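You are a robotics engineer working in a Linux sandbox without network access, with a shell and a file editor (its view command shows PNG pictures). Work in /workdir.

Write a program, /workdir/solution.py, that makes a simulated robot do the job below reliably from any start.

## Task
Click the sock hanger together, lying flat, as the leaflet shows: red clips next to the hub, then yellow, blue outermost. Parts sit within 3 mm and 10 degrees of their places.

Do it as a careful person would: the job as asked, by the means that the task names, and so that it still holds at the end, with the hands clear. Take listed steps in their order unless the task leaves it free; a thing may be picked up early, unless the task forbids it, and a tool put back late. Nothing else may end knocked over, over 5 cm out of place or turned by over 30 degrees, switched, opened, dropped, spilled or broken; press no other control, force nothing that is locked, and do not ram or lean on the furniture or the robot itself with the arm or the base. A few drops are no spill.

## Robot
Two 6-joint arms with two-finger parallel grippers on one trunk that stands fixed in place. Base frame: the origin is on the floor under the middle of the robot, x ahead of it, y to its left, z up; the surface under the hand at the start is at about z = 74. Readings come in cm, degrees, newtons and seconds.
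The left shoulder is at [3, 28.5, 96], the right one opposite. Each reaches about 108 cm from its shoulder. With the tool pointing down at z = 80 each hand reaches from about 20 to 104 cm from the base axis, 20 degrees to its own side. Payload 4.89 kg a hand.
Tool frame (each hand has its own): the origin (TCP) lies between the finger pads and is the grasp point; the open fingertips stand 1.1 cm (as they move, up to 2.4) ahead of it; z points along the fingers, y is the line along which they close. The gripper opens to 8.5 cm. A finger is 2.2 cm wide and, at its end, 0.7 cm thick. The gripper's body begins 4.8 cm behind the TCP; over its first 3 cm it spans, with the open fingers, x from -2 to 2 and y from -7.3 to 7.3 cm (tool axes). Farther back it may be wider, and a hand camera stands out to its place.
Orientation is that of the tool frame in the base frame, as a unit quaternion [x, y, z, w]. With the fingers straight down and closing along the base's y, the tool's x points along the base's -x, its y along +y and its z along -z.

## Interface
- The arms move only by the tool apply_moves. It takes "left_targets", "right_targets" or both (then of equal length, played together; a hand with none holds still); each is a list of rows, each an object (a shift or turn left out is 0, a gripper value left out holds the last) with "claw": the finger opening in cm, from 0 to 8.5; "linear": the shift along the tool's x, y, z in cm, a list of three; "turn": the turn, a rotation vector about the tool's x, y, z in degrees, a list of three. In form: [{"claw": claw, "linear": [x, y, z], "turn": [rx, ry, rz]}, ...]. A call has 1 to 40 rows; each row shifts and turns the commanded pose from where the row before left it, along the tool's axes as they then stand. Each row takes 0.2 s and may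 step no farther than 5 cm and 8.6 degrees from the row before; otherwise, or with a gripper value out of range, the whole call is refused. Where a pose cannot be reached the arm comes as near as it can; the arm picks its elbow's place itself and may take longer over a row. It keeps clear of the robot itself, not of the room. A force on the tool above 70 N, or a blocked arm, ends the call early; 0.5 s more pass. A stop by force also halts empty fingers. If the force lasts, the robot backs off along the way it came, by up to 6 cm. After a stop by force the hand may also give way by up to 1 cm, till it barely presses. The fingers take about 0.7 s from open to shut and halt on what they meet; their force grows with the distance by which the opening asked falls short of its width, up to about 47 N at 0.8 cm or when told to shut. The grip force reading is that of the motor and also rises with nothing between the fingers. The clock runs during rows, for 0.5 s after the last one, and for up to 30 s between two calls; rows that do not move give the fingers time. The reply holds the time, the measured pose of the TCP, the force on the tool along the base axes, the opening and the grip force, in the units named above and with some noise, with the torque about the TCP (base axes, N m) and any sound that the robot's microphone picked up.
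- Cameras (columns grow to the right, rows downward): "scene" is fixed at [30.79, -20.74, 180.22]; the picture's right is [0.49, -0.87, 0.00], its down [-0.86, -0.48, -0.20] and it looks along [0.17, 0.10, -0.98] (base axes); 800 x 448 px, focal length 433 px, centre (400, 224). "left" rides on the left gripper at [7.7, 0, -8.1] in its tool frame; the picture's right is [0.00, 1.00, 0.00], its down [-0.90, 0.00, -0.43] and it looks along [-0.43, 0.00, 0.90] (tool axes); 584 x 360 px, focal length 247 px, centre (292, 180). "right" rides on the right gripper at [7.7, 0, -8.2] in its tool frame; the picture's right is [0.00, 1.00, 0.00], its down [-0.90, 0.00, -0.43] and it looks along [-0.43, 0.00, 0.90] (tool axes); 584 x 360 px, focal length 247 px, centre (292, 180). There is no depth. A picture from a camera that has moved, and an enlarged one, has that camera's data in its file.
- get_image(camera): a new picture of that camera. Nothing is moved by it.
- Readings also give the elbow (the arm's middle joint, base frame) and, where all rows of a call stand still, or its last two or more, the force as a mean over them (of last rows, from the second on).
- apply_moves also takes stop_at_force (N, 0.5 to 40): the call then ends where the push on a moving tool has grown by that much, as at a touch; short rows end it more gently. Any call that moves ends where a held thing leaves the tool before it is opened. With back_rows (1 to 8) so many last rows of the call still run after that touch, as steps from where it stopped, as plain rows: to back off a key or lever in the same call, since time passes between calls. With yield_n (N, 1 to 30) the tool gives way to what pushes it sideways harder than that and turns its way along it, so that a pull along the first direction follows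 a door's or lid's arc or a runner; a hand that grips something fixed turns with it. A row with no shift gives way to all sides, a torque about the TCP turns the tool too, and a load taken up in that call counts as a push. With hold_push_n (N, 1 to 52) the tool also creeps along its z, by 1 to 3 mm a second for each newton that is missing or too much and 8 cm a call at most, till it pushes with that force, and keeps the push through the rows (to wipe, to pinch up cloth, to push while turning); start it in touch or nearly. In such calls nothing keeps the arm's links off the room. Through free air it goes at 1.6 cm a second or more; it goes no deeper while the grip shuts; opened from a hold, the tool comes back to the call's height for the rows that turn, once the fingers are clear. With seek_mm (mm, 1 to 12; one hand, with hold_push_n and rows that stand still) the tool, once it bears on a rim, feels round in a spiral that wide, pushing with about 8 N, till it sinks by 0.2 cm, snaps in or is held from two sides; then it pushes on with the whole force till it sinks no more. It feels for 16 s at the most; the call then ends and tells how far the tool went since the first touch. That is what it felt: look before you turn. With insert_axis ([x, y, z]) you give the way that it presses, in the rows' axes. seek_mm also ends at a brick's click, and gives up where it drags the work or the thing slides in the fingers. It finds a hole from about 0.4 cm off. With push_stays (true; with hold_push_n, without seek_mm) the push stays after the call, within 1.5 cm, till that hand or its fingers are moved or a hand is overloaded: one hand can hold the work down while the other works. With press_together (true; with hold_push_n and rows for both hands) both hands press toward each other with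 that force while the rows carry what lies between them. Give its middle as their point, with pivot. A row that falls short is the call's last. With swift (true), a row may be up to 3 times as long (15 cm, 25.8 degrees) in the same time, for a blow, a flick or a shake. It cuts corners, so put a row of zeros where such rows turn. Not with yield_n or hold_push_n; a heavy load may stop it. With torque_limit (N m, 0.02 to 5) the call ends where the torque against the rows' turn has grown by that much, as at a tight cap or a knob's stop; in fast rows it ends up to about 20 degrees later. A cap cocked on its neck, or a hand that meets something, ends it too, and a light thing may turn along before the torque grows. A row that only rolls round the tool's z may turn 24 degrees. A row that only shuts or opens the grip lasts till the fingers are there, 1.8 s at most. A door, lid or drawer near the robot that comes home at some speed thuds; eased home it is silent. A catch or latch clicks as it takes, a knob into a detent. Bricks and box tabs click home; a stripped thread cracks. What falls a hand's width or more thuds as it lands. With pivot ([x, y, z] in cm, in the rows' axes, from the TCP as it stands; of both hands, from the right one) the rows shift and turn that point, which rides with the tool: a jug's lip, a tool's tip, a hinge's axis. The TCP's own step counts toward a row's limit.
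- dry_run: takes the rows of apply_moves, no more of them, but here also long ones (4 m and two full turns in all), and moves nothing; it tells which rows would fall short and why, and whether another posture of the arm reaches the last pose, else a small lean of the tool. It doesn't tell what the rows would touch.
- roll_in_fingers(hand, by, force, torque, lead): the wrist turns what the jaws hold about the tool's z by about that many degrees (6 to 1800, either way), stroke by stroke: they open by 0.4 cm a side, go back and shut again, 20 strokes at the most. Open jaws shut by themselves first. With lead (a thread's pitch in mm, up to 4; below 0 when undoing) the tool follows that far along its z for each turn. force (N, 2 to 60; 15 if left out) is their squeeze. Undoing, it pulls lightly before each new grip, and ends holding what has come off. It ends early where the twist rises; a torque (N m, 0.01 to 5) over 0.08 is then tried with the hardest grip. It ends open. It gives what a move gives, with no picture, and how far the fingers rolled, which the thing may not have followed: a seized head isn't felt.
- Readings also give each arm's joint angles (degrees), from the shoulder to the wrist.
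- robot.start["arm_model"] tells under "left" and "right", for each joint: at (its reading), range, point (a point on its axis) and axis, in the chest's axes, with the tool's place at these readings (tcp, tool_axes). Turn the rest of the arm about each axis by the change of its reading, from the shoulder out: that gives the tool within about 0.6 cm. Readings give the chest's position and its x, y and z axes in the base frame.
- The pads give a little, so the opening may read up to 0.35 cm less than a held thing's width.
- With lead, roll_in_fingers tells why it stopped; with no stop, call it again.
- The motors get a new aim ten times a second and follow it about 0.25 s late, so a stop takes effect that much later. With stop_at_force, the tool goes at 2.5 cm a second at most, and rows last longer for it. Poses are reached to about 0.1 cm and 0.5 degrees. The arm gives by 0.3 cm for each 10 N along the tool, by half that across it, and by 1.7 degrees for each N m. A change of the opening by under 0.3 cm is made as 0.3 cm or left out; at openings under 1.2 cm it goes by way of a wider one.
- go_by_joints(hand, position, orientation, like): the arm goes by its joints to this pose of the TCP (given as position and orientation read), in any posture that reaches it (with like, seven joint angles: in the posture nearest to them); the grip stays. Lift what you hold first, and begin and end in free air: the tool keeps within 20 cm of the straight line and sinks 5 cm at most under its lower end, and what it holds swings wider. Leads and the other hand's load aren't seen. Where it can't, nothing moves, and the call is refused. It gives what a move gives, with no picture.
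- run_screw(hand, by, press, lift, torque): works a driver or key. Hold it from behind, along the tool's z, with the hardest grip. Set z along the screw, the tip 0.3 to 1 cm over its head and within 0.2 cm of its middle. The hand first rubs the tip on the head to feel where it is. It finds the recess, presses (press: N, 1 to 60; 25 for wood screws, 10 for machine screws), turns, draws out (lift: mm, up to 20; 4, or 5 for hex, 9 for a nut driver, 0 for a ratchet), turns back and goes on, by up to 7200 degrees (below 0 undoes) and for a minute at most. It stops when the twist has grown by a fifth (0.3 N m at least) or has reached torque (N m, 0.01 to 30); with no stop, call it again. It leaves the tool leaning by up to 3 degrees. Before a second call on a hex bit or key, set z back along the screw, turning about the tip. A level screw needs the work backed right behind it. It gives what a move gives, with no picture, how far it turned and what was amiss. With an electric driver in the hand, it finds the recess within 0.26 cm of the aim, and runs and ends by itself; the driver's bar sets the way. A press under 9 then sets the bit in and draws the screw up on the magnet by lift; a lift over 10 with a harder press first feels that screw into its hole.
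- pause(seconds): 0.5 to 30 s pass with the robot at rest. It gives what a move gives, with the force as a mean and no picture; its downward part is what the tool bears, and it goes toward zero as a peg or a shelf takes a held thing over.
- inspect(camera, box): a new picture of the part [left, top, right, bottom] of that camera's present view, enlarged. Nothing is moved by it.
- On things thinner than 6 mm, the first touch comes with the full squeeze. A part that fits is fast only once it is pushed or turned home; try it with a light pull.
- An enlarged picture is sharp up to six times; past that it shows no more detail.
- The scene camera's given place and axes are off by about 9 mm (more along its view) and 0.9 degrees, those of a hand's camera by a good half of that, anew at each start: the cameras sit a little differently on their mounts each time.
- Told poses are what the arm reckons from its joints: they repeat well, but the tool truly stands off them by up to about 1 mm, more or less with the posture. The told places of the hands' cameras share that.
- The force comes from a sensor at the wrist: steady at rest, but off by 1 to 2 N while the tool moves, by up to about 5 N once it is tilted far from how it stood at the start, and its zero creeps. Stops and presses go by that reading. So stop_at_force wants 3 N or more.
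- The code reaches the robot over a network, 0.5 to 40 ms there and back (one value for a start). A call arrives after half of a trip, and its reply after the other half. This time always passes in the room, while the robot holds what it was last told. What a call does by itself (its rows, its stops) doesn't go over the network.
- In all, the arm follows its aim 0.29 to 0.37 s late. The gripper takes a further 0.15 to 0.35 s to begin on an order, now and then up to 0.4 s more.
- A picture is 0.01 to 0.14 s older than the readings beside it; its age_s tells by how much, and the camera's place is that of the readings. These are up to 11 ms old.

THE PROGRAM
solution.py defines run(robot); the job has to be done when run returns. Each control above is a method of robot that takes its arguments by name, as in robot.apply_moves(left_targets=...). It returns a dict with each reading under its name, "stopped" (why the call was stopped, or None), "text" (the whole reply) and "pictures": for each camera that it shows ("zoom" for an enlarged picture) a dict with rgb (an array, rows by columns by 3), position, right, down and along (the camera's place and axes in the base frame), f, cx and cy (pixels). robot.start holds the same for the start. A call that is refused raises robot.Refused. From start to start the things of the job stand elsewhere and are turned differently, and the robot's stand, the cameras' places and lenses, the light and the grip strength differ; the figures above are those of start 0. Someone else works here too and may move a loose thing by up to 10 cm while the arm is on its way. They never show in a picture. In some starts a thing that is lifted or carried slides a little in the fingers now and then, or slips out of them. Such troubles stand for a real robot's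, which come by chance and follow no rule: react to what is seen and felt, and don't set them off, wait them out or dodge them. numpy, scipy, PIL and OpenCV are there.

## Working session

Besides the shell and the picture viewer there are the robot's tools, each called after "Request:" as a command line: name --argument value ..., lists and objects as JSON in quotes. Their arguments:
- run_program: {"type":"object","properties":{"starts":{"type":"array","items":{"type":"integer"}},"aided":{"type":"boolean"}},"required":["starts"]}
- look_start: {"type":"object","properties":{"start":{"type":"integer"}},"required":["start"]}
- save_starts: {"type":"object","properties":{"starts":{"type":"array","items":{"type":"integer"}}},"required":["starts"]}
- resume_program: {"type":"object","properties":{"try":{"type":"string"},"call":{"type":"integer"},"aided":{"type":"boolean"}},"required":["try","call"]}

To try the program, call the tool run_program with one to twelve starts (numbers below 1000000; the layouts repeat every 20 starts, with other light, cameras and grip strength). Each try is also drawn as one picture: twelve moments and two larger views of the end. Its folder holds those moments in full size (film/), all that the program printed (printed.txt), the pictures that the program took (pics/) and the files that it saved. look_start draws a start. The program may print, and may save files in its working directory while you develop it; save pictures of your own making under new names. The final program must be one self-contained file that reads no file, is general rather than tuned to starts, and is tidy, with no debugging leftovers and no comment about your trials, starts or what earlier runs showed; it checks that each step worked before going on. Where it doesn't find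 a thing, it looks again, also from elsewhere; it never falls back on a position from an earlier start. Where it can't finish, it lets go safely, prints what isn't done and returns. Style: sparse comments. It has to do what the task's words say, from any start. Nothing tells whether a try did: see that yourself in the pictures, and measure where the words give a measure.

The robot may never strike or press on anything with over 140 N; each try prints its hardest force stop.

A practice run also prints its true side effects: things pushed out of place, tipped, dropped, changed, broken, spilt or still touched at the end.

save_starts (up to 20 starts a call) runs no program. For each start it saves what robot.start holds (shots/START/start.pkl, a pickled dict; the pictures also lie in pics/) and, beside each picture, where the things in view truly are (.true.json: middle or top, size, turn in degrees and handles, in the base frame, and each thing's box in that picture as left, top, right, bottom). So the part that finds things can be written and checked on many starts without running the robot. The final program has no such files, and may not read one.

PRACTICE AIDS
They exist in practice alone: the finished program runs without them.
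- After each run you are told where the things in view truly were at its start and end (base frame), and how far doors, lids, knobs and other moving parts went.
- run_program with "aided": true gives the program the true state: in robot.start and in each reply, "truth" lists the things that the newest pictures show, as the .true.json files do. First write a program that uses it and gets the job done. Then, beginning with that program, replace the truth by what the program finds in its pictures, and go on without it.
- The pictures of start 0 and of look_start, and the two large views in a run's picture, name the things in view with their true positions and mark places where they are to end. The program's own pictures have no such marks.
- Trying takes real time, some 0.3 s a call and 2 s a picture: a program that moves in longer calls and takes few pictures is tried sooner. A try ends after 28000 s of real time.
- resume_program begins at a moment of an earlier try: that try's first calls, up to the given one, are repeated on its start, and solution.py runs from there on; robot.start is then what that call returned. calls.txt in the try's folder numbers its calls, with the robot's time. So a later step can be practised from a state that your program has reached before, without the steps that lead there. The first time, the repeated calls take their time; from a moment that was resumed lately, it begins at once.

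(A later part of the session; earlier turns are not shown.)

```bash
cd /workdir && cat dev/a_geom.py dev/b_vis.py
```

```text
"""Clicks the sock hanger together. Lengths are in cm, forces in N; poses are 4x4 matrices."""
import copy

import cv2
import numpy as np
from numpy.linalg import inv, norm
from scipy.optimize import least_squares
from scipy.spatial import ConvexHull
from scipy.spatial.transform import Rotation

UP = np.array([0.0, 0.0, 1.0])
DOWN = np.diag([-1.0, 1.0, -1.0, 1.0])
DEG = np.pi / 180


def unit(v):
    v = np.asarray(v, float)
    return v / (norm(v, axis=-1, keepdims=True) + 1e-12)


def frame(p=(0, 0, 0), yaw=0.0, rot=None):
    T = np.eye(4)
    T[:3, 3] = p
    T[:3, :3] = Rotation.from_rotvec(UP * yaw * DEG).as_matrix() if rot is None else rot
    return T


def nudge(d):
    return frame(d[:3], rot=Rotation.from_rotvec(d[3:]).as_matrix())


def spin(axis, degrees):
    return frame(rot=Rotation.from_euler(axis, degrees, degrees=True).as_matrix())


def gap(T):
    return np.r_[T[:3, 3], Rotation.from_matrix(T[:3, :3]).as_rotvec()]


def at(T, points):
    return np.asarray(points, float) @ T[:3, :3].T + T[:3, 3]


def raised(T, dz):
    return frame((0, 0, dz)) @ T


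def yaw_of(T):
    return np.arctan2(T[1, 0] - T[0, 1], T[0, 0] + T[1, 1]) / DEG


def tilt_of(T):
    return np.arccos(np.clip(T[2, 2], -1, 1)) / DEG


def levelled(T, z):
    return frame((*T[:2, 3], z), yaw_of(T))


def about(point, turn):
    return frame(point) @ turn @ frame(-np.asarray(point))


def wrap(degrees):
    return (degrees + 180) % 360 - 180


def rect(x0, x1, y0, y1):
    (x0, x1), (y0, y1) = sorted((x0, x1)), sorted((y0, y1))
    return [(x0, y0), (x1, y0), (x1, y1), (x0, y1)]


# ---------------------------------------------------------------- shapes of the parts

class Shape:
    """Points on a part's edges, with the faces that meet there, and its convex pieces."""

    def __init__(self):
        self.rows, self.solids, self.outlines = [], [], []

    def edge(self, a, b, n1, n2, rounding=0.0, pitch=0.15):
        a, b = np.array(a, float), np.array(b, float)
        length = norm(b - a)
        n = max(1, round((length - 2 * rounding) / (pitch if length < 4 else 2 * pitch)))
        end = min(0.3, (rounding + 0.04) / length)
        for t in end + (1 - 2 * end) * (np.arange(n) + 0.5) / n:
            self.rows.append(np.r_[a + t * (b - a), unit(b - a), unit(n1), unit(n2), rounding])

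    def ring(self, centre, radius, n1, n2, n, rounding=0.0, arc=(0, 360)):
        for a in (arc[0] + (arc[1] - arc[0]) * (np.arange(n) + 0.5) / n) * DEG:
            out = np.array([np.cos(a), np.sin(a), 0])
            faces = [unit(k[0] * out + k[1] * UP) for k in (n1, n2)]
            self.rows.append(np.r_[centre + radius * out, np.cross(UP, out), faces[0], faces[1], rounding])

    def prism(self, poly, z0, z1, rounding=0.0, inset=0.0, edges='top bottom posts', roof=(0, 1)):
        low = np.c_[np.array(poly, float), np.full(len(poly), z0)]
        out = np.cross(unit(np.roll(low, -1, 0) - low), UP)
        before = np.roll(out, 1, 0)
        high = low + UP * (z1 - z0) - inset * (out + before) / (1 + (out * before).sum(1))[:, None]
        side = unit(out * (z1 - z0) + UP * inset)
        for i in range(len(low)):
            j = (i + 1) % len(low)
            if 'top' in edges:
                self.edge(high[i], high[j], out[i] * roof[0] + UP * roof[1], side[i], rounding)
            if 'bottom' in edges:
                self.edge(low[i], low[j], -UP, side[i], rounding)
            if 'posts' in edges:
                self.edge(low[i], high[i], side[i - 1], side[i], rounding)
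        self.solids.append(np.r_[np.c_[side, (side * low).sum(1)], [[0, 0, 1, z1], [0, 0, -1, -z0]]])
        self.outlines.append(np.r_[low, high])

    def stud(self, x, y, hx, hy, z0, z1, z2, chamfer):
        base = rect(x - hx, x + hx, y - hy, y + hy)
        self.prism(base, z0, z1, roof=(z2 - z1, chamfer))
        self.prism(base, z1, z2, inset=chamfer, edges='top')

    def tab(self, x0, x1, y0, y1, hx, hy, z0, z1):
        """A block with an eye through it at the origin."""
        self.prism(rect(x0, x1, y0, y1), z0, z1, 0.1)
        self.solids.pop()
        for bar in ((x0, -hx, y0, y1), (hx, x1, y0, y1), (x0, x1, y0, -hy), (x0, x1, hy, y1)):
            self.prism(rect(*bar), z0, z1, edges='')
        corners = np.array(rect(-hx, hx, -hy, hy))
        for a, b in zip(corners, np.roll(corners, -1, 0)):
            for z, face in ((z1, UP), (z0, -UP)):
                self.edge([*a, z], [*b, z], face, [*-(a + b), 0], pitch=0.07)

    def disc(self, radius, z0, z1, n, chamfer=0.0):
        self.ring(UP * z0, radius, (0, -1), (1, 0), n)
        self.ring(UP * (z1 - chamfer), radius, (1, 0), (1, 1) if chamfer else (0, 1), n)
        if chamfer:
            self.ring(UP * z1, radius - chamfer, (0, 1), (1, 1), n // 3)
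        a = np.arange(16) * np.pi / 8
        self.prism(radius * np.c_[np.cos(a), np.sin(a)], z0, z1 - chamfer, edges='')

    def finish(self, skin):
        rows = np.array(self.rows)
        self.point, self.along, self.n1, self.n2 = (rows[:, k:k + 3] for k in (0, 3, 6, 9))
        self.rounding = rows[:, 12]
        self.corners = np.concatenate(self.outlines)
        self.middle = (self.corners.min(0) + self.corners.max(0)) / 2
        self.radius = norm((self.corners - self.middle)[:, :2], axis=1).max()
        self.skin = np.array(skin, float).reshape(-1, 3)
        return self


def joined(pieces):
    s = Shape()
    for shape, T in pieces:
        turn = T[:3, :3].T
        s.rows += list(np.c_[at(T, shape.point), shape.along @ turn, shape.n1 @ turn, shape.n2 @ turn, shape.rounding])
        s.solids += [np.c_[p[:, :3] @ turn, p[:, 3] + p[:, :3] @ turn @ T[:3, 3]] for p in shape.solids]
        s.outlines += [at(T, outline) for outline in shape.outlines]
    return s.finish([])


def hub_shape():
    s = Shape()
    s.disc(3.5, 0, 0.445, 72)
    s.disc(0.4, 0.445, 2.1, 12, 0.12)
    studs = [(2.1, 0), (-2.1, 0), (0, 2.4)]
    for x, y in studs:
        s.stud(x, y, 0.6, 0.45, 0.445, 1.16, 1.35, 0.115)
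    s.prism([(2, -1.4), (-2, -1.4), (-2, -2.6), (-1.07, -3.15), (0, -3.34), (1.07, -3.15), (2, -2.6)], 0.445, 1.42, 0.1)
    return s.finish([(x + d, y, 1.35) for x, y in studs for d in (-0.2, 0, 0.2)])


def arm_shape(side):
    s = Shape()
    s.tab(*sorted((-1.2 * side, 2 * side)), -1.1, 1.1, 0.65, 0.5, 0.49, 1.4)
    near, far = 1.6 * side, 15.8 * side
    s.prism(rect(near, far, -1.6, 1.08), 0, 0.46, 0.1, edges='bottom')
    s.edge((near, -1.6, 0.46), (far, -1.6, 0.46), UP, (0, -1, 0), 0.1)
    s.edge((far, -1.6, 0.46), (far, 0.3, 0.46), UP, (side, 0, 0), 0.1)
    s.edge((near, -1.6, 0.46), (near, -1.1, 0.46), UP, (-side, 0, 0), 0.1)
    s.prism(rect(1.9 * side, far, 0.32, 1.08), 0, 1.35, 0.1, edges='top posts')
    for x in (5, 9.5, 14):
        s.stud(x * side, -0.8, 0.354, 0.354, 0.46, 1.035, 1.19, 0.1)
    return s.finish([(x * side, 0.7, 1.35) for x in (-0.9, 1.2, 3.3, 7.2, 11.7, 15)])


def hook_shape():
    s = Shape()
    s.tab(-1.15, 1.15, -1.15, 1.6, 0.65, 0.5, 0.49, 1.4)
    s.prism(rect(-0.49, 0.49, 1.5, 5.08), 0.03, 1.14, 0.1)
    for z, k in ((0.03, -1), (1.14, 1)):
        s.ring((0, 7.23, z), 2.9, (1, 0), (0, k), 50, 0.1, (-75, 170))
        s.ring((0, 7.23, z), 2.0, (-1, 0), (0, k), 40, 0.1, (-80, 170))
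    arc = np.linspace(-90, 174, 12) * DEG
    for a, b in zip(arc, arc[1:]):
        piece = ((2.05, a), (2.9, a), (2.9, b), (2.05, b))
        s.prism([(r * np.cos(t), 7.2 + r * np.sin(t)) for r, t in piece], 0, 1.14, edges='')
    return s.finish([(2.45 * np.cos(t), 7.2 + 2.45 * np.sin(t), 1.14) for t in arc[:-1]] + [(0, y, 1.14) for y in (1, 2, 3)])


def cover_shape():
    s = Shape()
    s.disc(2.71, 0, 1.01, 72, 0.2)
    return s.finish([(x, y, 1) for x in (-1.3, 0, 1.3) for y in (-1.3, 0, 1.3)])


def clip_shape():
    s = Shape()
    s.tab(-0.9, 0.9, -1.2, 0.85, 0.4, 0.4, 0.47, 1.16)
    body = [(-0.9, -1.1), (-0.9, -4.82), (-0.55, -7), (0.55, -7), (0.9, -4.82), (0.9, -1.1)]
    s.prism(body, 0, 1.16, edges='bottom posts')
    for a, b in zip(body, body[1:]):
        s.edge((*a, 1.16), (*b, 1.16), UP, (b[1] - a[1], a[0] - b[0], 0))
    for k in (1, -1):
        for z, face in ((1.16, UP), (0, -UP)):
            s.edge((0.466 * k, -1.1, z), (0.25 * k, -3.3, z), face, (-k, 0, 0))
    s.ring((0, -3.6, 1.16), 0.32, (1, 0), (0, 1), 12)
    return s.finish([(x, y, 1.16) for x in (-0.6, 0.6) for y in (0.6, -0.7, -2.5, -3.5, -4.5)])


SHAPES = {'hub': hub_shape(), 'left arm': arm_shape(-1), 'right arm': arm_shape(1),
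          'hook': hook_shape(), 'cover': cover_shape(), 'clip': clip_shape()}


def tip(width):
    """How far the fingertips stand ahead of the TCP at this opening."""
    return np.sqrt(5.75 ** 2 - (width / 2 - 0.55) ** 2) - 3.32


def gripper_shape(width):
    s, end, half = Shape(), tip(width), width / 2
    for k in (1, -1):
        s.prism(rect(-1.1, 1.1, k * half, k * (half + 0.75)), end - 3.9, end, edges='')
        s.prism(rect(-0.9, 0.9, k * (half + 0.7), k * (half + 1.4)), end - 4, end - 0.6, edges='')
        link = [(x, k * y, z) for x in (-1.5, 1.5)
                for y, z in ((half + 0.2, end - 3.8), (half + 4, end - 3.8), (0.6, -6), (7.5, -6))]
        s.solids.append(ConvexHull(link).equations * (1, 1, 1, -1))
    s.prism(rect(-2, 2, -7.5, 7.5), -14, -4.8, edges='')
    return s


def blocked(points, eye, solids, grow=0.0):
    """Which of the points the solids hide from the eye."""
    hit, ray = np.zeros(len(points), bool), eye - points
    for planes in solids:
        room, rate = planes[:, 3] + grow - points @ planes[:, :3].T, ray @ planes[:, :3].T
        t = room / np.where(np.abs(rate) < 1e-9, 1e-9, rate)
        hit |= np.where(rate < 0, t, 0).max(1) < np.where(rate >= 0, t, 1).min(1)
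    return hit


# ---------------------------------------------------------------- seeing

CELL = 0.25
# How far a fit may shift (cm) and turn (rad) a part from where it is expected.
FIRM = (0.05, 0.05, 0.02, 0.005, 0.005, 0.02)
FLAT = (2, 2, 0.03, 0.01, 0.01, 0.3)
LOOSE = (2, 2, 0.6, 0.1, 0.1, 0.3)
GRID = np.dstack(np.meshgrid(np.arange(20, 105, CELL), np.arange(-75, 75, CELL), indexing='ij'))


def square(side):
    return np.ones((side, side), np.uint8)


def stamp(pieces, size=GRID.shape[:2], origin=GRID[0, 0]):
    """The cells that these shapes cover, seen from above."""
    canvas = np.zeros(size, np.uint8)
    for shape, pose in pieces:
        for outline in shape.outlines:
            corners = np.round((at(pose, outline)[:, :2] - origin)[:, ::-1] / CELL * 8).astype(np.int32)
            cv2.fillConvexPoly(canvas, cv2.convexHull(corners), 1, shift=3)
    return canvas


def distances(cells):
    """For each marked cell, how far it is to the nearest unmarked one."""
    return CELL * cv2.distanceTransform(cells.astype(np.uint8), cv2.DIST_L2, 5)


def read_map(cells, points):
    k = np.clip(np.round((points[..., :2] - GRID[0, 0]) / CELL).astype(int), 0, np.array(cells.shape) - 1)
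    return cells[k[..., 0], k[..., 1]]


def tint(rgb, colour):
    """How strongly pixels show a colour; near zero or below for wood and grey."""
    r, g, b = np.moveaxis(np.asarray(rgb, np.float32), -1, 0)
    light = np.maximum(np.maximum(r, g), b) + 25
    if colour == 'teal':
        return (g - r - np.maximum(b - g, 0) - np.maximum(g - b, 0) / 2) / light
    if colour == 'blue':
        return (np.minimum(b - r, 2 * (b - g))) / light
    if colour == 'red':
        return (r - g - np.abs(g - b)) / light
    if colour == 'yellow':
        return (g - b - 1.5 * np.abs(r - g)) / light
    dark = np.minimum(r, b) + 25
    return np.log(dark / 280) / 2 + 0.6 * dark / light


class View:
    """A picture with its camera's pose, and the shapes that stand in the way."""

    def __init__(self, picture, fix, blockers=()):
        self.rgb, self.f = picture['rgb'], picture['f']
        self.centre = np.array([picture['cx'], picture['cy']]) - 0.5
        axes = np.array([picture['right'], picture['down'], picture['along']]).T
        self.told = frame(picture['position'], rot=Rotation.from_matrix(axes).as_matrix())
        self.pose = self.told @ fix
        self.blockers = list(blockers)
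        c = self.rgb.astype(np.float32)
        self.tones = cv2.GaussianBlur(np.dstack(
            [c.mean(2), 1.5 * (c[..., 0] - c[..., 1]), 1.5 * (c[..., 2] - c[..., :2].mean(2))]), (0, 0), 0.8)

    def pixel(self, in_camera):
        return self.f * in_camera[..., :2] / np.maximum(in_camera[..., 2:], 0.5) + self.centre

    def project(self, points):
        return self.pixel(at(inv(self.pose), points))

    def scale(self, point):
        return self.f / max(1.0, at(inv(self.pose), point)[2])

    def shows(self, points, blockers=()):
        u, (h, w) = self.project(points), self.rgb.shape[:2]
        ok = (u[:, 0] > 4) & (u[:, 0] < w - 5) & (u[:, 1] > 4) & (u[:, 1] < h - 5)
        for shape, pose in [*self.blockers, *blockers]:
            back = inv(pose)
            ok[ok] = ~blocked(at(back, points[ok]), at(back, self.pose[:3, 3]), shape.solids, 0.08)
        return ok

    def edges(self, shape, pose, blockers=()):
        """The edge points that should show: in the part's frame, in the picture, and their normals there."""
        to_camera = inv(self.pose) @ pose
        eye = inv(to_camera)[:3, 3]
        sight = unit(eye - shape.point)
        f1, f2 = (sight * shape.n1).sum(1), (sight * shape.n2).sum(1)
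        rim, ridge = (f1 > 0) != (f2 > 0), unit(shape.n1 + shape.n2)
        ok = (np.maximum(f1, f2) > 0.12) & (rim | (shape.rounding == 0))
        ok[ok] = ~blocked((shape.point + 0.03 * ridge + 0.02 * sight)[ok], eye, shape.solids)
        graze = unit(np.cross(shape.along, sight))
        graze *= np.sign((graze * ridge).sum(1))[:, None]
        points = shape.point + shape.rounding[:, None] * (graze - shape.n1 - shape.n2)
        ok[ok] = self.shows(at(pose, points[ok]), blockers)
        u = self.pixel(at(to_camera, points[ok]))
        t = unit(self.pixel(at(to_camera, (points + 0.01 * shape.along)[ok])) - u)
        return points[ok], u, np.c_[-t[:, 1], t[:, 0]]

    def steps(self, u, normal, reach):
        """Offset and strength of the likeliest step in tone along each normal."""
        k = int(np.ceil(reach)) + 2
        s, side = np.arange(-k, k + 1.0), normal[:, ::-1] * (-1, 1)
        profile = 0
        for shift in (-2, 0, 2):
            grid = ((u + shift * side)[:, None] + s[:, None] * normal[:, None]).astype(np.float32)
            profile = profile + cv2.remap(self.tones, grid, None, cv2.INTER_LINEAR, borderMode=cv2.BORDER_REPLICATE)
        slope = norm(profile[:, 2:] - profile[:, :-2], axis=2) / 6
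        a, b, c, s = slope[:, :-2], slope[:, 1:-1], slope[:, 2:], s[2:-2]
        merit = np.where((b >= a) & (b > c) & (b > 2), np.sqrt(b) * np.exp(-(s / reach) ** 2), 0)
        pick = np.arange(len(u)), merit.argmax(1)
        a, b, c = a[pick], b[pick], c[pick]
        return s[pick[1]] + np.clip((a - c) / 2 / np.minimum(a - 2 * b + c, -1e-6), -0.5, 0.5), b * (merit[pick] > 0)

    def colour_at(self, shape, pose, blockers=()):
        points = at(pose, shape.skin)
        u = np.round(self.project(points[self.shows(points, blockers)])).astype(int)
        return np.median(self.rgb[u[:, 1], u[:, 0]], axis=0) if len(u) else None

    def scan(self, shape, guess, shifts, turns, grain, blockers=(), keep=3):
        """The poses, among these shifts and turns of a guess, whose edges best match the picture."""
        blur = max(0.8, 0.5 * grain * self.scale(at(guess, shape.middle)))
        smooth = cv2.GaussianBlur(self.tones, (0, 0), blur)
        gx, gy = (cv2.Sobel(smooth, cv2.CV_32F, *d) * (blur + 0.6) / 8 for d in ((1, 0), (0, 1)))
        tensor = np.dstack([(gx * gx - gy * gy).sum(2), 2 * (gx * gy).sum(2)])
        found = []
        for turn in turns:
            pose = turn @ guess
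            points, _, n = self.edges(shape, pose, blockers)
            if len(points) < 20:
                continue
            every = slice(None, None, 1 + len(points) // 250)
            points, n = at(pose, points[every]), n[every]
            grid = self.project(points[None] + shifts[:, None]).astype(np.float32)
            t = cv2.remap(tensor, grid, None, cv2.INTER_LINEAR)
            across = t[..., 0] * (n[:, 0] ** 2 - n[:, 1] ** 2) + t[..., 1] * 2 * n[:, 0] * n[:, 1]
            across = np.sqrt(np.maximum(across, 0))
            merit = (across / (across + 10)).mean(1)
            found += [(merit[k], frame(shifts[k]) @ pose) for k in np.argsort(-merit)[:12]]
        best = []
        for _, pose in sorted(found, key=lambda item: -item[0]):
            if all(norm(at(pose, shape.corners) - at(other, shape.corners), axis=1).mean() > 2.5 * grain for other in best):
                best.append(pose)
            if len(best) == keep:
                break
        return best

    def fit(self, shape, pose, prior, spread, blockers=(), reaches=(0.2, 0.14, 0.1, 0.07, 0.05, 0.05)):
        """Pulls a pose onto the picture's edges; spread says how far it may leave the prior."""
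        stiff = np.diag(np.asarray(spread, float) ** -2)
        for reach in reaches:
            points, u, n = self.edges(shape, pose, blockers)
            if len(points) < 20:
                return Match(pose, 0.0, np.zeros((6, 6)), len(points))
            to_camera = inv(self.pose) @ pose
            q = at(to_camera, points)
            k = self.f / np.median(q[:, 2])
            offset, strength = self.steps(u, n, max(1.5, reach * k))
            pull = (np.c_[n, -(n * q[:, :2]).sum(1) / q[:, 2]] * self.f / q[:, 2:]) @ to_camera[:3, :3]
            J, move, soft = np.c_[pull, np.cross(points, pull)], np.zeros(6), max(0.7, 0.3 * reach * k)
            for power in (0.5, 0.5, 1, 2, 2):
                w = np.minimum(strength / 12, 1) / (1 + ((offset - J @ move) / soft) ** 2) ** power / (3 * soft) ** 2
                info = J.T @ (w[:, None] * J)
                move = np.linalg.solve(info + stiff, J.T @ (w * offset) - stiff @ gap(inv(prior) @ pose))
            pose = pose @ nudge(move)
        agree = (strength > 0) & (np.abs(offset - J @ move) < max(1.0, 0.025 * k))
        return Match(pose, agree.mean(), info, len(points))

    def best(self, shape, guesses, grain, spread, blockers):
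        reaches = (2 * grain, 1.4 * grain, grain, 0.1, 0.07, 0.05, 0.05)
        matches = [self.fit(shape, pose, pose, spread, blockers, reaches) for pose in guesses]
        return likeliest(matches)

    def find(self, shape, guess, span=0.8, yaws=(0, -3, 3), spread=FLAT, blockers=()):
        """The best match for a part that lies about as guessed."""
        middle = at(guess, shape.middle)
        grain = max(0.1, span / 12, 1.5 / self.scale(middle))
        line = np.arange(-np.ceil(span / grain), np.ceil(span / grain) + 1) * grain
        shifts = np.array([(x, y, 0) for x in line for y in line])
        turns = [about(middle, frame(yaw=yaw)) for yaw in yaws]
        return self.best(shape, self.scan(shape, guess, shifts, turns, grain, blockers), grain, spread, blockers)

    def find_held(self, shape, held, spread=FIRM):
        """The best match for a part between the pads, which it may have slid or pivoted along."""
        guess = self.tool @ held
        match = self.best(shape, [guess], 0.1, spread, ())
        if match.score > 0.92:
            return match
        match = match.unless(self.best(shape, [guess], 0.1, LOOSE, ()))
        if match.score > 0.8:
            return match
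        line = np.arange(-12, 13) * 0.12
        shifts = np.array([(x, 0, z) for x in line for z in line[8:]]) @ self.tool[:3, :3].T
        turns = [self.tool @ spin('y', pitch) @ inv(self.tool) for pitch in range(-30, 31, 3)]
        return match.unless(self.best(shape, self.scan(shape, guess, shifts, turns, 0.12, keep=6), 0.12, LOOSE, ()))

    def plan(self, z):
        """The picture laid out on the grid at this height, and the cells that it shows."""
        points = np.dstack([GRID, np.full(GRID.shape[:2], z)])
        rgb = cv2.remap(self.rgb, self.project(points).astype(np.float32), None, cv2.INTER_LINEAR)
        seen = self.shows(points[::2, ::2].reshape(-1, 3)).reshape(len(GRID) // 2, -1).astype(np.uint8)
        return rgb, cv2.erode(cv2.resize(seen, GRID.shape[1::-1]), square(3)) > 0

    def spot(self, shape, colour, z, ignore, keep=3):
        """Rough poses where the picture has this colour in this outline, likeliest first."""
        rgb, seen = self.plan(z + 0.8)
        seen &= ~ignore
        if seen.sum() < 500:
            return []
        shade = tint(rgb, colour)
        usual = np.median(shade[seen])
        shade = np.clip(shade - (usual if colour == 'white' else max(usual, 0.03)), 0, 0.6 if colour == 'white' else 0.3) * seen
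        half = int(shape.radius / CELL) + 6
        poses = [frame(yaw=yaw) @ frame(-shape.middle * (1, 1, 0))
                 for yaw in np.linspace(0, 360, 1 if colour == 'white' else int(9 * shape.radius), endpoint=False)]
        top, which = np.full(seen.shape, -1.0), np.zeros(seen.shape, int)
        for k, pose in enumerate(poses):
            inside = stamp([(shape, pose)], (2 * half + 1,) * 2, -half * CELL)
            ring = cv2.dilate(inside, square(7)) - cv2.dilate(inside, square(3))
            merit = cv2.filter2D(shade, -1, inside / inside.sum() - ring / ring.sum())
            which[merit > top] = k
            top = np.maximum(top, merit)
        found = []
        while len(found) < keep and top.max() > 0.05:
            cell = np.unravel_index(top.argmax(), top.shape)
            found.append((top[cell], frame((*GRID[cell], z)) @ poses[which[cell]]))
            top[cv2.dilate(stamp([(shape, found[-1][1])]), square(9)) > 0] = -1
        return found

    def wood(self, z):
        """The cells that show the table top's warm colour, and those where an edge runs."""
        rgb, seen = self.plan(z)
        c = cv2.GaussianBlur(rgb.astype(np.float32), (0, 0), 1.2)
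        fingers = (c.max(2) < 55) & (cv2.erode(seen.astype(np.uint8), square(33)) == 0)
        seen = cv2.erode((seen & ~fingers).astype(np.uint8), square(13)) > 0
        warmth = (c[..., 0] + c[..., 1] - 2 * c[..., 2]) / (c[..., 0] + c[..., 1] + 30)
        light = np.log(c.mean(2) + 20)
        slope = np.hypot(cv2.Sobel(light, cv2.CV_32F, 1, 0), cv2.Sobel(light, cv2.CV_32F, 0, 1)) / 8
        usual = np.percentile(warmth[seen & (norm(GRID - (58, 0), axis=2) < 30)], 70)
        return seen & (warmth > 0.7 * usual), seen & (slope > 0.07)


class Match:
    def __init__(self, pose, score, info, count):
        self.pose, self.score, self.info, self.count = pose, score, info, count
        self.evidence = (score - 0.4) * np.sqrt(count)

    def unless(self, other):
        """This match, unless the other is clearly better."""
        return other if other.evidence > self.evidence + 1.2 else self


def likeliest(matches):
    return max(matches, key=lambda match: match.evidence, default=Match(np.eye(4), 0.0, np.zeros((6, 6)), 0))
```

```bash
cd /workdir && cat dev/c_hand.py && sed -n 1,300p dev/d_job.py
```

```text
# ---------------------------------------------------------------- moving

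def tool_at(p, yaw=0.0):
    return frame(p, yaw) @ DOWN


def upright(tool):
    return tool_at(tool[:3, 3], yaw_of(tool @ DOWN))


class Hand:
    def __init__(self, robot, name, table):
        self.robot, self.name, self.table = robot, name, table
        self.fix, self.snaps, self.holding = np.eye(4), 0, None
        self.read(robot.start)
        self.aim = self.pose
        self.first = View(robot.start['pictures'][name], self.fix)
        self.mount = inv(self.pose) @ self.first.told

        model = robot.start['arm_model'][name]
        points, axes = np.array([*model['point'], model['tcp']]), np.array(model['axis'])
        in_plane = points - np.outer(points @ axes[1], axes[1])
        self.base = points[0] + robot.start['chest position']
        self.side = np.sign(self.base[1])
        self.offset = (points[-1] - points[0]) @ axes[1]
        self.span = norm(in_plane[3] - in_plane[1]) + norm(in_plane[4] - in_plane[3])
        self.wrist = norm((in_plane[-1] - in_plane[4])[:2]), (in_plane[4] - in_plane[-1])[2]
        self.roll_limit = min(np.abs(model['range'][-1])) - 8

    def read(self, reply):
        self.reply = reply
        quat = reply[self.name + '_orientation']
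        self.pose = frame(reply[self.name + '_position'], rot=Rotation.from_quat(quat).as_matrix())
        self.width = reply[self.name + '_gripper_width']
        self.force = np.array(reply[self.name + '_wrist_force'])
        self.snaps += any(line.startswith('heard') and ('snap' in line or 'click' in line)
                          for line in reply['text'].splitlines())
        return reply

    def heading(self, p):
        d = p[:2] - self.base[:2]
        return (np.arctan2(d[1], d[0]) - np.arcsin(np.clip(self.offset / norm(d), -1, 1))) / DEG

    def roll(self, pose):
        """The last joint's turn from the middle of its range, with the tool pointing down."""
        return wrap(yaw_of(pose @ DOWN) - self.heading(pose[:3, 3]))

    def spare_reach(self, p):
        d = np.asarray(p) - self.base
        out = np.sqrt(np.maximum(d[..., 0] ** 2 + d[..., 1] ** 2 - self.offset ** 2, 0)) - self.wrist[0]
        return 0.98 * self.span - np.hypot(out, d[..., 2] + self.wrist[1])

    def reaches(self, pose):
        return self.spare_reach(pose[:3, 3]) > 0 and abs(self.roll(pose)) < self.roll_limit

    def between(self, a, b, shares):
        """Poses on the way from a to b, turning the way round that the last joint allows."""
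        turn = self.roll(b) - self.roll(a) + self.heading(b[:3, 3]) - self.heading(a[:3, 3])
        lean_a, lean_b = gap(inv(upright(a)) @ a), gap(inv(upright(b)) @ b)
        return [tool_at(a[:3, 3] + t * (b[:3, 3] - a[:3, 3]), yaw_of(a @ DOWN) + t * turn)
                @ nudge(lean_a + t * (lean_b - lean_a)) for t in shares]

    def path(self, goals):
        poses = [self.aim]
        for goal in goals:
            marks = self.between(poses[-1], goal, np.linspace(0, 1, 5))
            moves = np.array([gap(inv(a) @ b) for a, b in zip(marks, marks[1:])])
            rows = max(norm(moves[:, :3], axis=1).sum() / 3.5, norm(moves[:, 3:], axis=1).sum() / (6.5 * DEG))
            t = np.linspace(0, 1, int(np.ceil(rows - 0.02)) + 2)[1:]
            poses += self.between(poses[-1], goal, t - 0.25 * np.sin(2 * np.pi * t) / (2 * np.pi))
        return poses[1:]

    def play(self, poses, claw=None, **options):
        for first in range(0, len(poses), 40):
            rows, aim = [], self.aim
            for pose in poses[first:first + 40]:
                d = gap(inv(aim) @ pose)
                rows.append({'linear': d[:3].tolist(), 'turn': (d[3:] / DEG).tolist()})
                if claw is not None:
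                    rows[-1]['claw'] = float(claw)
                aim = pose
            reply = self.read(self.robot.apply_moves(**{self.name + '_targets': rows}, **options))
            self.aim = self.pose if reply['stopped'] else aim
            if reply['stopped']:
                break
        return reply

    def move(self, *goals, claw=None):
        """Moves through free air and comes to rest; says whether it got there."""
        reply = self.play(self.path(goals) + [goals[-1]] * 2, claw)
        miss = gap(inv(self.aim) @ self.pose)
        there = norm(miss[:3]) < 0.5 and norm(miss[3:]) < 2 * DEG
        self.aim = self.aim @ nudge(miss * (0.3 if there else 1))
        return there and not reply['stopped']

    def travel(self, goal, claw=None):
        """Goes up first and comes down last."""
        z = max(self.aim[2, 3], goal[2, 3], self.table + 7.5)
        legs = [raised(T, z - T[2, 3]) for T in (self.aim, goal) if z > T[2, 3] + 0.3]
        return self.move(*legs, goal, claw=claw)

    def feel(self, goal, newtons):
        """Moves slowly until it is there or meets this force; says whether something stopped it."""
        n = int(np.ceil(norm(goal[:3, 3] - self.aim[:3, 3]) / 0.25 + 0.01))
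        poses = self.between(self.aim, goal, np.linspace(0, 1, n + 1)[1:])
        return bool(self.play(poses, stop_at_force=newtons)['stopped'])

    def grip(self, width):
        self.play([self.aim] * 3, width)

    def park(self):
        home = tool_at((45, 50 * self.side, self.table + 32))
        if norm(home[:3, 3] - self.aim[:3, 3]) > 2:
            self.travel(home)

    def preview(self, tool):
        """The view that the camera would have from this pose of the tool."""
        view = copy.copy(self.first)
        view.pose, view.blockers = tool @ self.mount @ self.fix, [(gripper_shape(self.width), tool)]
        return view

    def look(self, points=None):
        """A picture from this hand's camera, enlarged to the given points."""
        if points is None:
            picture = self.robot.get_image(camera=self.name)['pictures'][self.name]
        else:
            size = np.array(self.first.rgb.shape[1::-1])
            u = np.clip(self.preview(self.pose).project(points), 0, size)
            half = size / 2 * np.clip(((np.ptp(u, axis=0) + 16) / size).max(), 1 / 6, 1)
            middle = np.clip((u.min(0) + u.max(0)) / 2, half, size - half)
            box = [round(v) for v in (*(middle - half), *(middle + half))]
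            picture = self.robot.inspect(camera=self.name, box=box)['pictures']['zoom']
        view = View(picture, self.fix)
        view.tool = view.told @ inv(self.mount)
        view.blockers.append((gripper_shape(self.width), view.tool))
        return view


# ---------------------------------------------------------------- the job

TABLE = 74.0
TRAY_FLOOR = 0.5
LIFT = 3.2
HARDEST_PRESS = 58
# Ways to take a part: x, y, height of the fingertips, yaw, width. The first is close enough to the eye to press with.
GRIPS = {
    'hub': [(0, 0, 0.6, 90, 5.4), (0, -2.2, 0.6, 90, 4.0)],
    'right arm': [(1.3, 0, 0.6, 0, 2.2), (7.25, 0.7, 0.62, 0, 0.76), (11.75, 0.7, 0.62, 0, 0.76)],
    'left arm': [(-1.3, 0, 0.6, 0, 2.2), (-7.25, 0.7, 0.62, 0, 0.76), (-11.75, 0.7, 0.62, 0, 0.76)],
    'hook': [(0, 0.5, 0.6, 90, 2.3), (0, 3.0, 0.3, 90, 1.0), (2.45, 7.2, 0.3, 90, 0.9)],
    'cover': [(0, 0, 0.25, 90, 5.4)],
    'clip': [(0, -0.5, 0.6, 90, 1.8), (0, -3.4, 0.4, 90, 1.8), (0, -3.07, 0.3, 0, 7.87)],
}
# For a part that has rolled over: its roll about its length, the roll from which it falls onto the next face,
# and its grip: the point for the fingertips, yaw, width.
ROLLED = {
    'right arm': [(-90, -45, (7.3, -0.7, 0.23), 0, 0.46), (-180, -110, (7.3, -0.26, 0.9), 0, 2.7)],
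    'left arm': [(-90, -45, (-7.3, -0.7, 0.23), 0, 0.46), (-180, -110, (-7.3, -0.26, 0.9), 0, 2.7)],
    'clip': [(-90, -45, (0.3, -3, 0.58), 90, 1.18), (90, 45, (-0.3, -3, 0.58), 90, 1.18),
             (-180, -110, (0, -3.07, 0.9), 0, 7.87)],
}
CLIP_COLOURS = ('red', 'yellow', 'blue')
HAND_CORNERS = np.array([(x, y, z) for x, w, z in ((-3, 7.5, -4.5), (3, 7.5, -4.5), (11, 3, -6)) for y in (-w, w)])


    """This attempt came to nothing; the step may be tried anew."""


class Failed(Exception):
    pass


class Part:
    def __init__(self, name, kind, colour, base=None, seat=(0, 0, 0)):
        self.name, self.kind, self.colour, self.base = name, kind, colour, base
        self.shape, self.seat = SHAPES[kind], frame(seat)
        self.place = base.place @ self.seat if base else self.seat
        self.along, self.across = 'xy' if 'arm' in kind else 'yx'
        self.pose, self.lost, self.mounted, self.misses = None, True, base is None, 0

    def target(self):
        return self.base.pose @ self.seat

    def outline(self, near=None, within=4.5):
        points = self.shape.point[::3]
        return points if near is None else points[norm((points - near)[:, :2], axis=1) < within]

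    def fallen(self, flat):
        """Poses in which a fall may have left it: leaning, on its side or on its back."""
        slope = 0.7 / self.shape.radius / DEG
        for roll in (0, -20, 20, *(way[0] for way in ROLLED.get(self.kind, ()))):
            for pitch in (0, -slope, slope):
                pose = flat @ about(self.shape.middle, spin(self.across, pitch) @ spin(self.along, roll))
                yield raised(pose, flat[2, 3] - at(pose, self.shape.corners)[:, 2].min())

    def rolled(self):
        """The entry of ROLLED for the way it lies, or None if it is right side up."""
        return max([None, *ROLLED.get(self.kind, ())],
                   key=lambda way: (self.pose @ spin(self.along, -way[0] if way else 0))[2, 2])

    def grips(self):
        if not self.rolled():
            return [(tool_at((x, y, z + tip(width)), yaw), width) for x, y, z, yaw, width in GRIPS[self.kind]]
        roll, _, point, yaw, width = self.rolled()
        turn = spin(self.along, roll)
        return [(inv(turn) @ tool_at(at(turn, point) + tip(width) * UP, yaw), width)]


def tool_for(pose, held):
    """Where the tool goes to bring a held part to this pose; it leans only if it must."""
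    tool = pose @ inv(held)
    if tilt_of(tool @ DOWN) < 2.5:
        tool = upright(tool)
    return frame(pose[:3, 3] - at(tool, held[:3, 3])) @ tool


class Job:
    def __init__(self, robot):
        self.hands = [Hand(robot, name, TABLE) for name in ('left', 'right')]
        self.hub = hub = Part('hub', 'hub', 'white')
        arms = {k: Part(name, name, 'teal', hub, (2.1 * k, 0, 0)) for k, name in ((1, 'right arm'), (-1, 'left arm'))}
        self.parts = [hub, *arms.values(), Part('hook', 'hook', 'teal', hub, (0, 2.4, 0)),
                      Part('cover', 'cover', 'white', hub, (0, 0, 1.44))]
        self.parts += [Part(f'{colour} clip of the {arm.name}', 'clip', colour, arm, (x * k, -0.8, 0))
                       for colour, x in zip(CLIP_COLOURS, (5, 9.5, 14)) for k, arm in arms.items()]
        self.bare = np.zeros(GRID.shape[:2], np.uint8)
        self.leaflet = np.zeros(GRID.shape[:2])

    def do(self):
        self.survey()
        first, second = sorted(self.hands, key=lambda hand: norm(hand.base - self.hub.pose[:3, 3]))
        self.persist(self.calibrate, first)
        self.persist(self.make_room, [first])
        self.persist(self.calibrate, second)
        for part in self.parts[1:]:
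            self.persist(self.mount, part)

    def persist(self, step, *args):
        for _ in range(20):
            try:
                return step(*args)
            except Again as trouble:
                print('Trying again:', trouble)
                last = trouble
        raise Failed(last)

    def use(self, hand):
        for other in self.hands:
            if other is not hand:
                other.park()
        return hand

    def nearest_hand(self, pose):
        return min(self.hands, key=lambda hand: norm(hand.base - pose[:3, 3]))

    def others(self, *parts):
        return [(p.shape, p.pose) for p in self.parts if p not in parts and not p.lost]

    def hanger(self):
        return [p for p in self.parts if p.mounted]

    def place(self, part, pose):
        """Notes where a part is; what is clicked to it goes along."""
        for other in self.hanger() if part.mounted else [part]:
            other.pose, other.lost = pose @ inv(part.place) @ other.place, False

    def forget(self, part):
        for other in self.hanger() if part.mounted else [part]:
            other.lost, other.misses = True, 0

    def lose(self, part, why):
        self.forget(part)
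        return Again(f'the {part.name} {why}')

    # ------------------------------------------------------------ finding

    def survey(self):
        for hand in self.hands:
            hand.move(raised(hand.aim, max(0, hand.table + 34 - hand.aim[2, 3])))
        wood, edges = self.bare > 0, self.bare > 0
        for hand in self.hands:
            for x in (42, 66):
                hand.travel(tool_at((x, 22 * hand.side, hand.table + 34)), 8.5)
                view = hand.look()
                warm, sharp = view.wood(hand.table)
                wood, edges = wood | warm, edges | sharp
                self.recognise(hand, view, self.parts, False)
        self.find(self.hub)

        hub = self.hub.pose[:2, 3]
        from_hub = norm(GRID - hub, axis=2)
        _, blots, stats, _ = cv2.connectedComponentsWithStats((~wood | edges).astype(np.uint8))
        bare = (blots == 0) | (stats[blots, cv2.CC_STAT_AREA] < 5 / CELL ** 2) | (from_hub < 6.5)
        _, patches = cv2.connectedComponents(cv2.morphologyEx(bare.astype(np.uint8), cv2.MORPH_OPEN, square(11)))
        self.bare = (patches == read_map(patches, hub)).astype(np.uint8)

        # The leaflet leans back from where the bare table ends behind the hub.
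        behind = np.maximum.accumulate((self.bare == 0) & (GRID[..., 0] > hub[0]), axis=0)
        behind &= (self.bare[np.searchsorted(GRID[:, 0, 0], hub[0])] > 0) & (np.abs(GRID[..., 1] - hub[1]) < 25)
        self.leaflet = 2 * distances(behind)

    def recognise(self, hand, view, parts, thorough):
        """Looks for lost parts in a wide view and confirms each in an enlarged one."""
        for part in parts:
            if not part.lost:
                continue
            shape, colour = part.shape, part.colour
            if part.mounted and len(self.hanger()) > 1:
                shape, colour = joined([(p.shape, p.place) for p in self.hanger()]), 'teal'
            alike = [(p.shape, p.pose) for p in self.parts[1:] if not p.lost and p.colour == colour]
            ignore = (cv2.dilate(stamp(alike), square(5)) > 0) | (self.leaflet > 3)
            matches = []
            for merit, guess in view.spot(shape, colour, hand.table + 0.3, ignore):
                if likeliest(matches).score > 0.84 or merit < 0.14 and not thorough:
                    break
                if view.shows(at(guess, shape.corners)).mean() < 0.7:
                    continue
                close = hand.look(at(guess, shape.corners))
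                yaws = range(0, 360, 10) if shape is SHAPES['hub'] else (0, -4, 4, 180, 176, 184)
                match = close.find(shape, guess, 1.5, yaws, LOOSE)
                if match.score < 0.88 and thorough and not part.mounted:
                    match = match.unless(likeliest(close.find(shape, pose, 1.5, yaws, LOOSE) for pose in part.fallen(guess)))
                known = any(norm(at(match.pose, shape.middle) - at(pose, other.middle)) < 1.5 for other, pose in alike)
                if self.credible(hand, close, part, match) and not known and not self.mirrored(close, part, match):
                    matches.append(match)
            if matches:
                self.place(part, self.settled(hand, part, likeliest(matches).pose))

    def credible(self, hand, view, part, match):
        if match.score < 0.7 and match.evidence < 6 or match.count < 40 or not -1.5 < match.pose[2, 3] - hand.table < 4:
            return False
        if part.kind != 'clip':
            return True
        rgb = view.colour_at(part.shape, match.pose)
        return rgb is None or max(CLIP_COLOURS, key=lambda colour: tint(rgb, colour)) == part.colour

    def mirrored(self, view, part, match):
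        """Whether what was taken for one arm looks more like the other."""
        if 'arm' not in part.kind:
            return False
        twin = SHAPES['left arm' if part.kind == 'right arm' else 'right arm']
        return view.find(twin, match.pose @ frame(part.shape.middle - twin.middle), spread=LOOSE).evidence > match.evidence

    def settled(self, hand, part, pose):
        if part.mounted:
            return levelled(pose, hand.table + part.place[2, 3])
        if tilt_of(pose) * DEG * part.shape.radius < 0.2:
            return levelled(pose, pose[2, 3])
        # One view tells distance poorly, so a part that is not flat is slid along the line of sight onto its support.
        low = min(at(pose, part.shape.corners), key=lambda corner: corner[2])
        height = low[2] - hand.table
        height -= TRAY_FLOOR * (height > 0.35 and not read_map(self.bare, low))
        sight = at(pose, part.shape.middle) - (hand.pose @ hand.mount)[:3, 3]
        return frame(-sight * height / sight[2]) @ pose if abs(height) < 0.65 else pose

    def find(self, part):
        if not part.lost or self.search(part):
            return
        for other in self.parts:
            if not other.mounted:
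                self.forget(other)
        if not self.search(part):
            raise Failed(f'the {part.name} is nowhere to be seen')

    def search(self, part):
        places = [] if part.pose is None else [(*at(part.pose, part.shape.middle)[:2] + shift, height)
                                                for shift, height in (((-3, 0), 16), ((-6, 0), 34))]
        places += [(x, y, 34) for y in (0, 30, -30) for x in (46, 64)]
        for x, y, height in places:
            hand = self.use(self.nearest_hand(frame((x, y, 0))))
            hand.travel(tool_at((x, y, hand.table + height)), 8.5)
            self.recognise(hand, hand.look(), [part], True)
            if not part.lost:
                return True
        return False

    def measure(self, hand, part):
        view, others = hand.look(at(part.pose, part.outline())), self.others(part)
        match = likeliest(view.find(part.shape, levelled(part.pose, hand.table + z), 1.4, blockers=others)
                          for z in ([part.place[2, 3]] if part.mounted else [TRAY_FLOOR, 0]))
        if match.score < 0.9 and not part.mounted:
            match = match.unless(view.find(part.shape, part.pose, 1.4, spread=LOOSE, blockers=others))
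        if not self.credible(hand, view, part, match):
            raise self.lose(part, 'is not where it was')
        self.place(part, self.settled(hand, part, match.pose))

    def room(self, pieces):
        """For each cell, the distance to these pieces or to the end of the bare table."""
        return distances(self.bare & (1 - stamp(pieces)))

    def near_leaflet(self, hand, tools, points):
        points = np.concatenate([at(tool, np.r_[points, HAND_CORNERS]) for tool in tools])
        return (read_map(self.leaflet, points + (1.5, 0, 0)) > np.maximum(points[:, 2] - hand.table, 0.5)).any()

    # ------------------------------------------------------------ getting ready

    def calibrate(self, hand):
        """Finds how the camera sits, from views all round the hub and a touch of the table."""
        hub, seen = self.hub, []
        self.find(hub)
        self.use(hand)
        for yaw, ahead, height in ((0, 3, 12.5), (-70, 5, 7.5), (70, 5, 7.5), (0, 0, 7.5)):
            hand.travel(tool_at(hub.pose[:3, 3] + at(frame(yaw=yaw), (ahead, 0, height)), yaw), 8.5)
            view = hand.look(at(hub.pose, hub.shape.corners * 1.3))
            match = view.find(hub.shape, hub.pose, 1.8, (0, -4, 4), (2, 2, 0.6, 0.03, 0.03, 0.3))
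            if match.score < 0.6:
                raise self.lose(hub, 'is not where it was')
            cover = inv(match.info + 0.01 * np.eye(6)) + np.diag([0.02] * 3 + [0.001] * 3) ** 2
            seen.append((view.told, inv(view.pose) @ match.pose, np.linalg.cholesky(inv(cover)).T))

        def hub_pose(x):
            return levelled(hub.pose, hand.table) @ frame((x[6], x[7], 0), x[8])

        def errors(x):
            return np.concatenate([x[:6] / (1, 1, 1, 0.02, 0.02, 0.02)] +
                                  [weight @ gap(inv(told @ nudge(x[:6]) @ part) @ hub_pose(x)) for told, part, weight in seen])

        result = least_squares(errors, np.zeros(9))
        if np.abs(result.fun).max() > 8:
            raise self.lose(hub, 'did not lie still')

        spots = GRID[self.room(self.others()) > 3.5]
        spot = spots[norm(spots - hub.pose[:2, 3] + (7, 0), axis=1).argmin()]
        touch = tool_at((*spot, hand.table + tip(0)))
        hand.travel(raised(touch, 2), 0)
        touched = hand.feel(raised(touch, -2), 4)
        rise = hand.pose[2, 3] - touch[2, 3]
        hand.move(raised(touch, 5))
        if not touched:
            raise Again('the table was not felt')
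        hand.fix = inv(hand.mount) @ frame((0, 0, -rise)) @ hand.mount @ nudge(result.x[:6])
        self.place(hub, raised(hub_pose(result.x), rise))
        hand.table += rise

    def make_room(self, hands, *next_parts):
        """Shifts the hanger if it has no room where it lies or a seat is out of reach."""
        self.find(self.hub)
```

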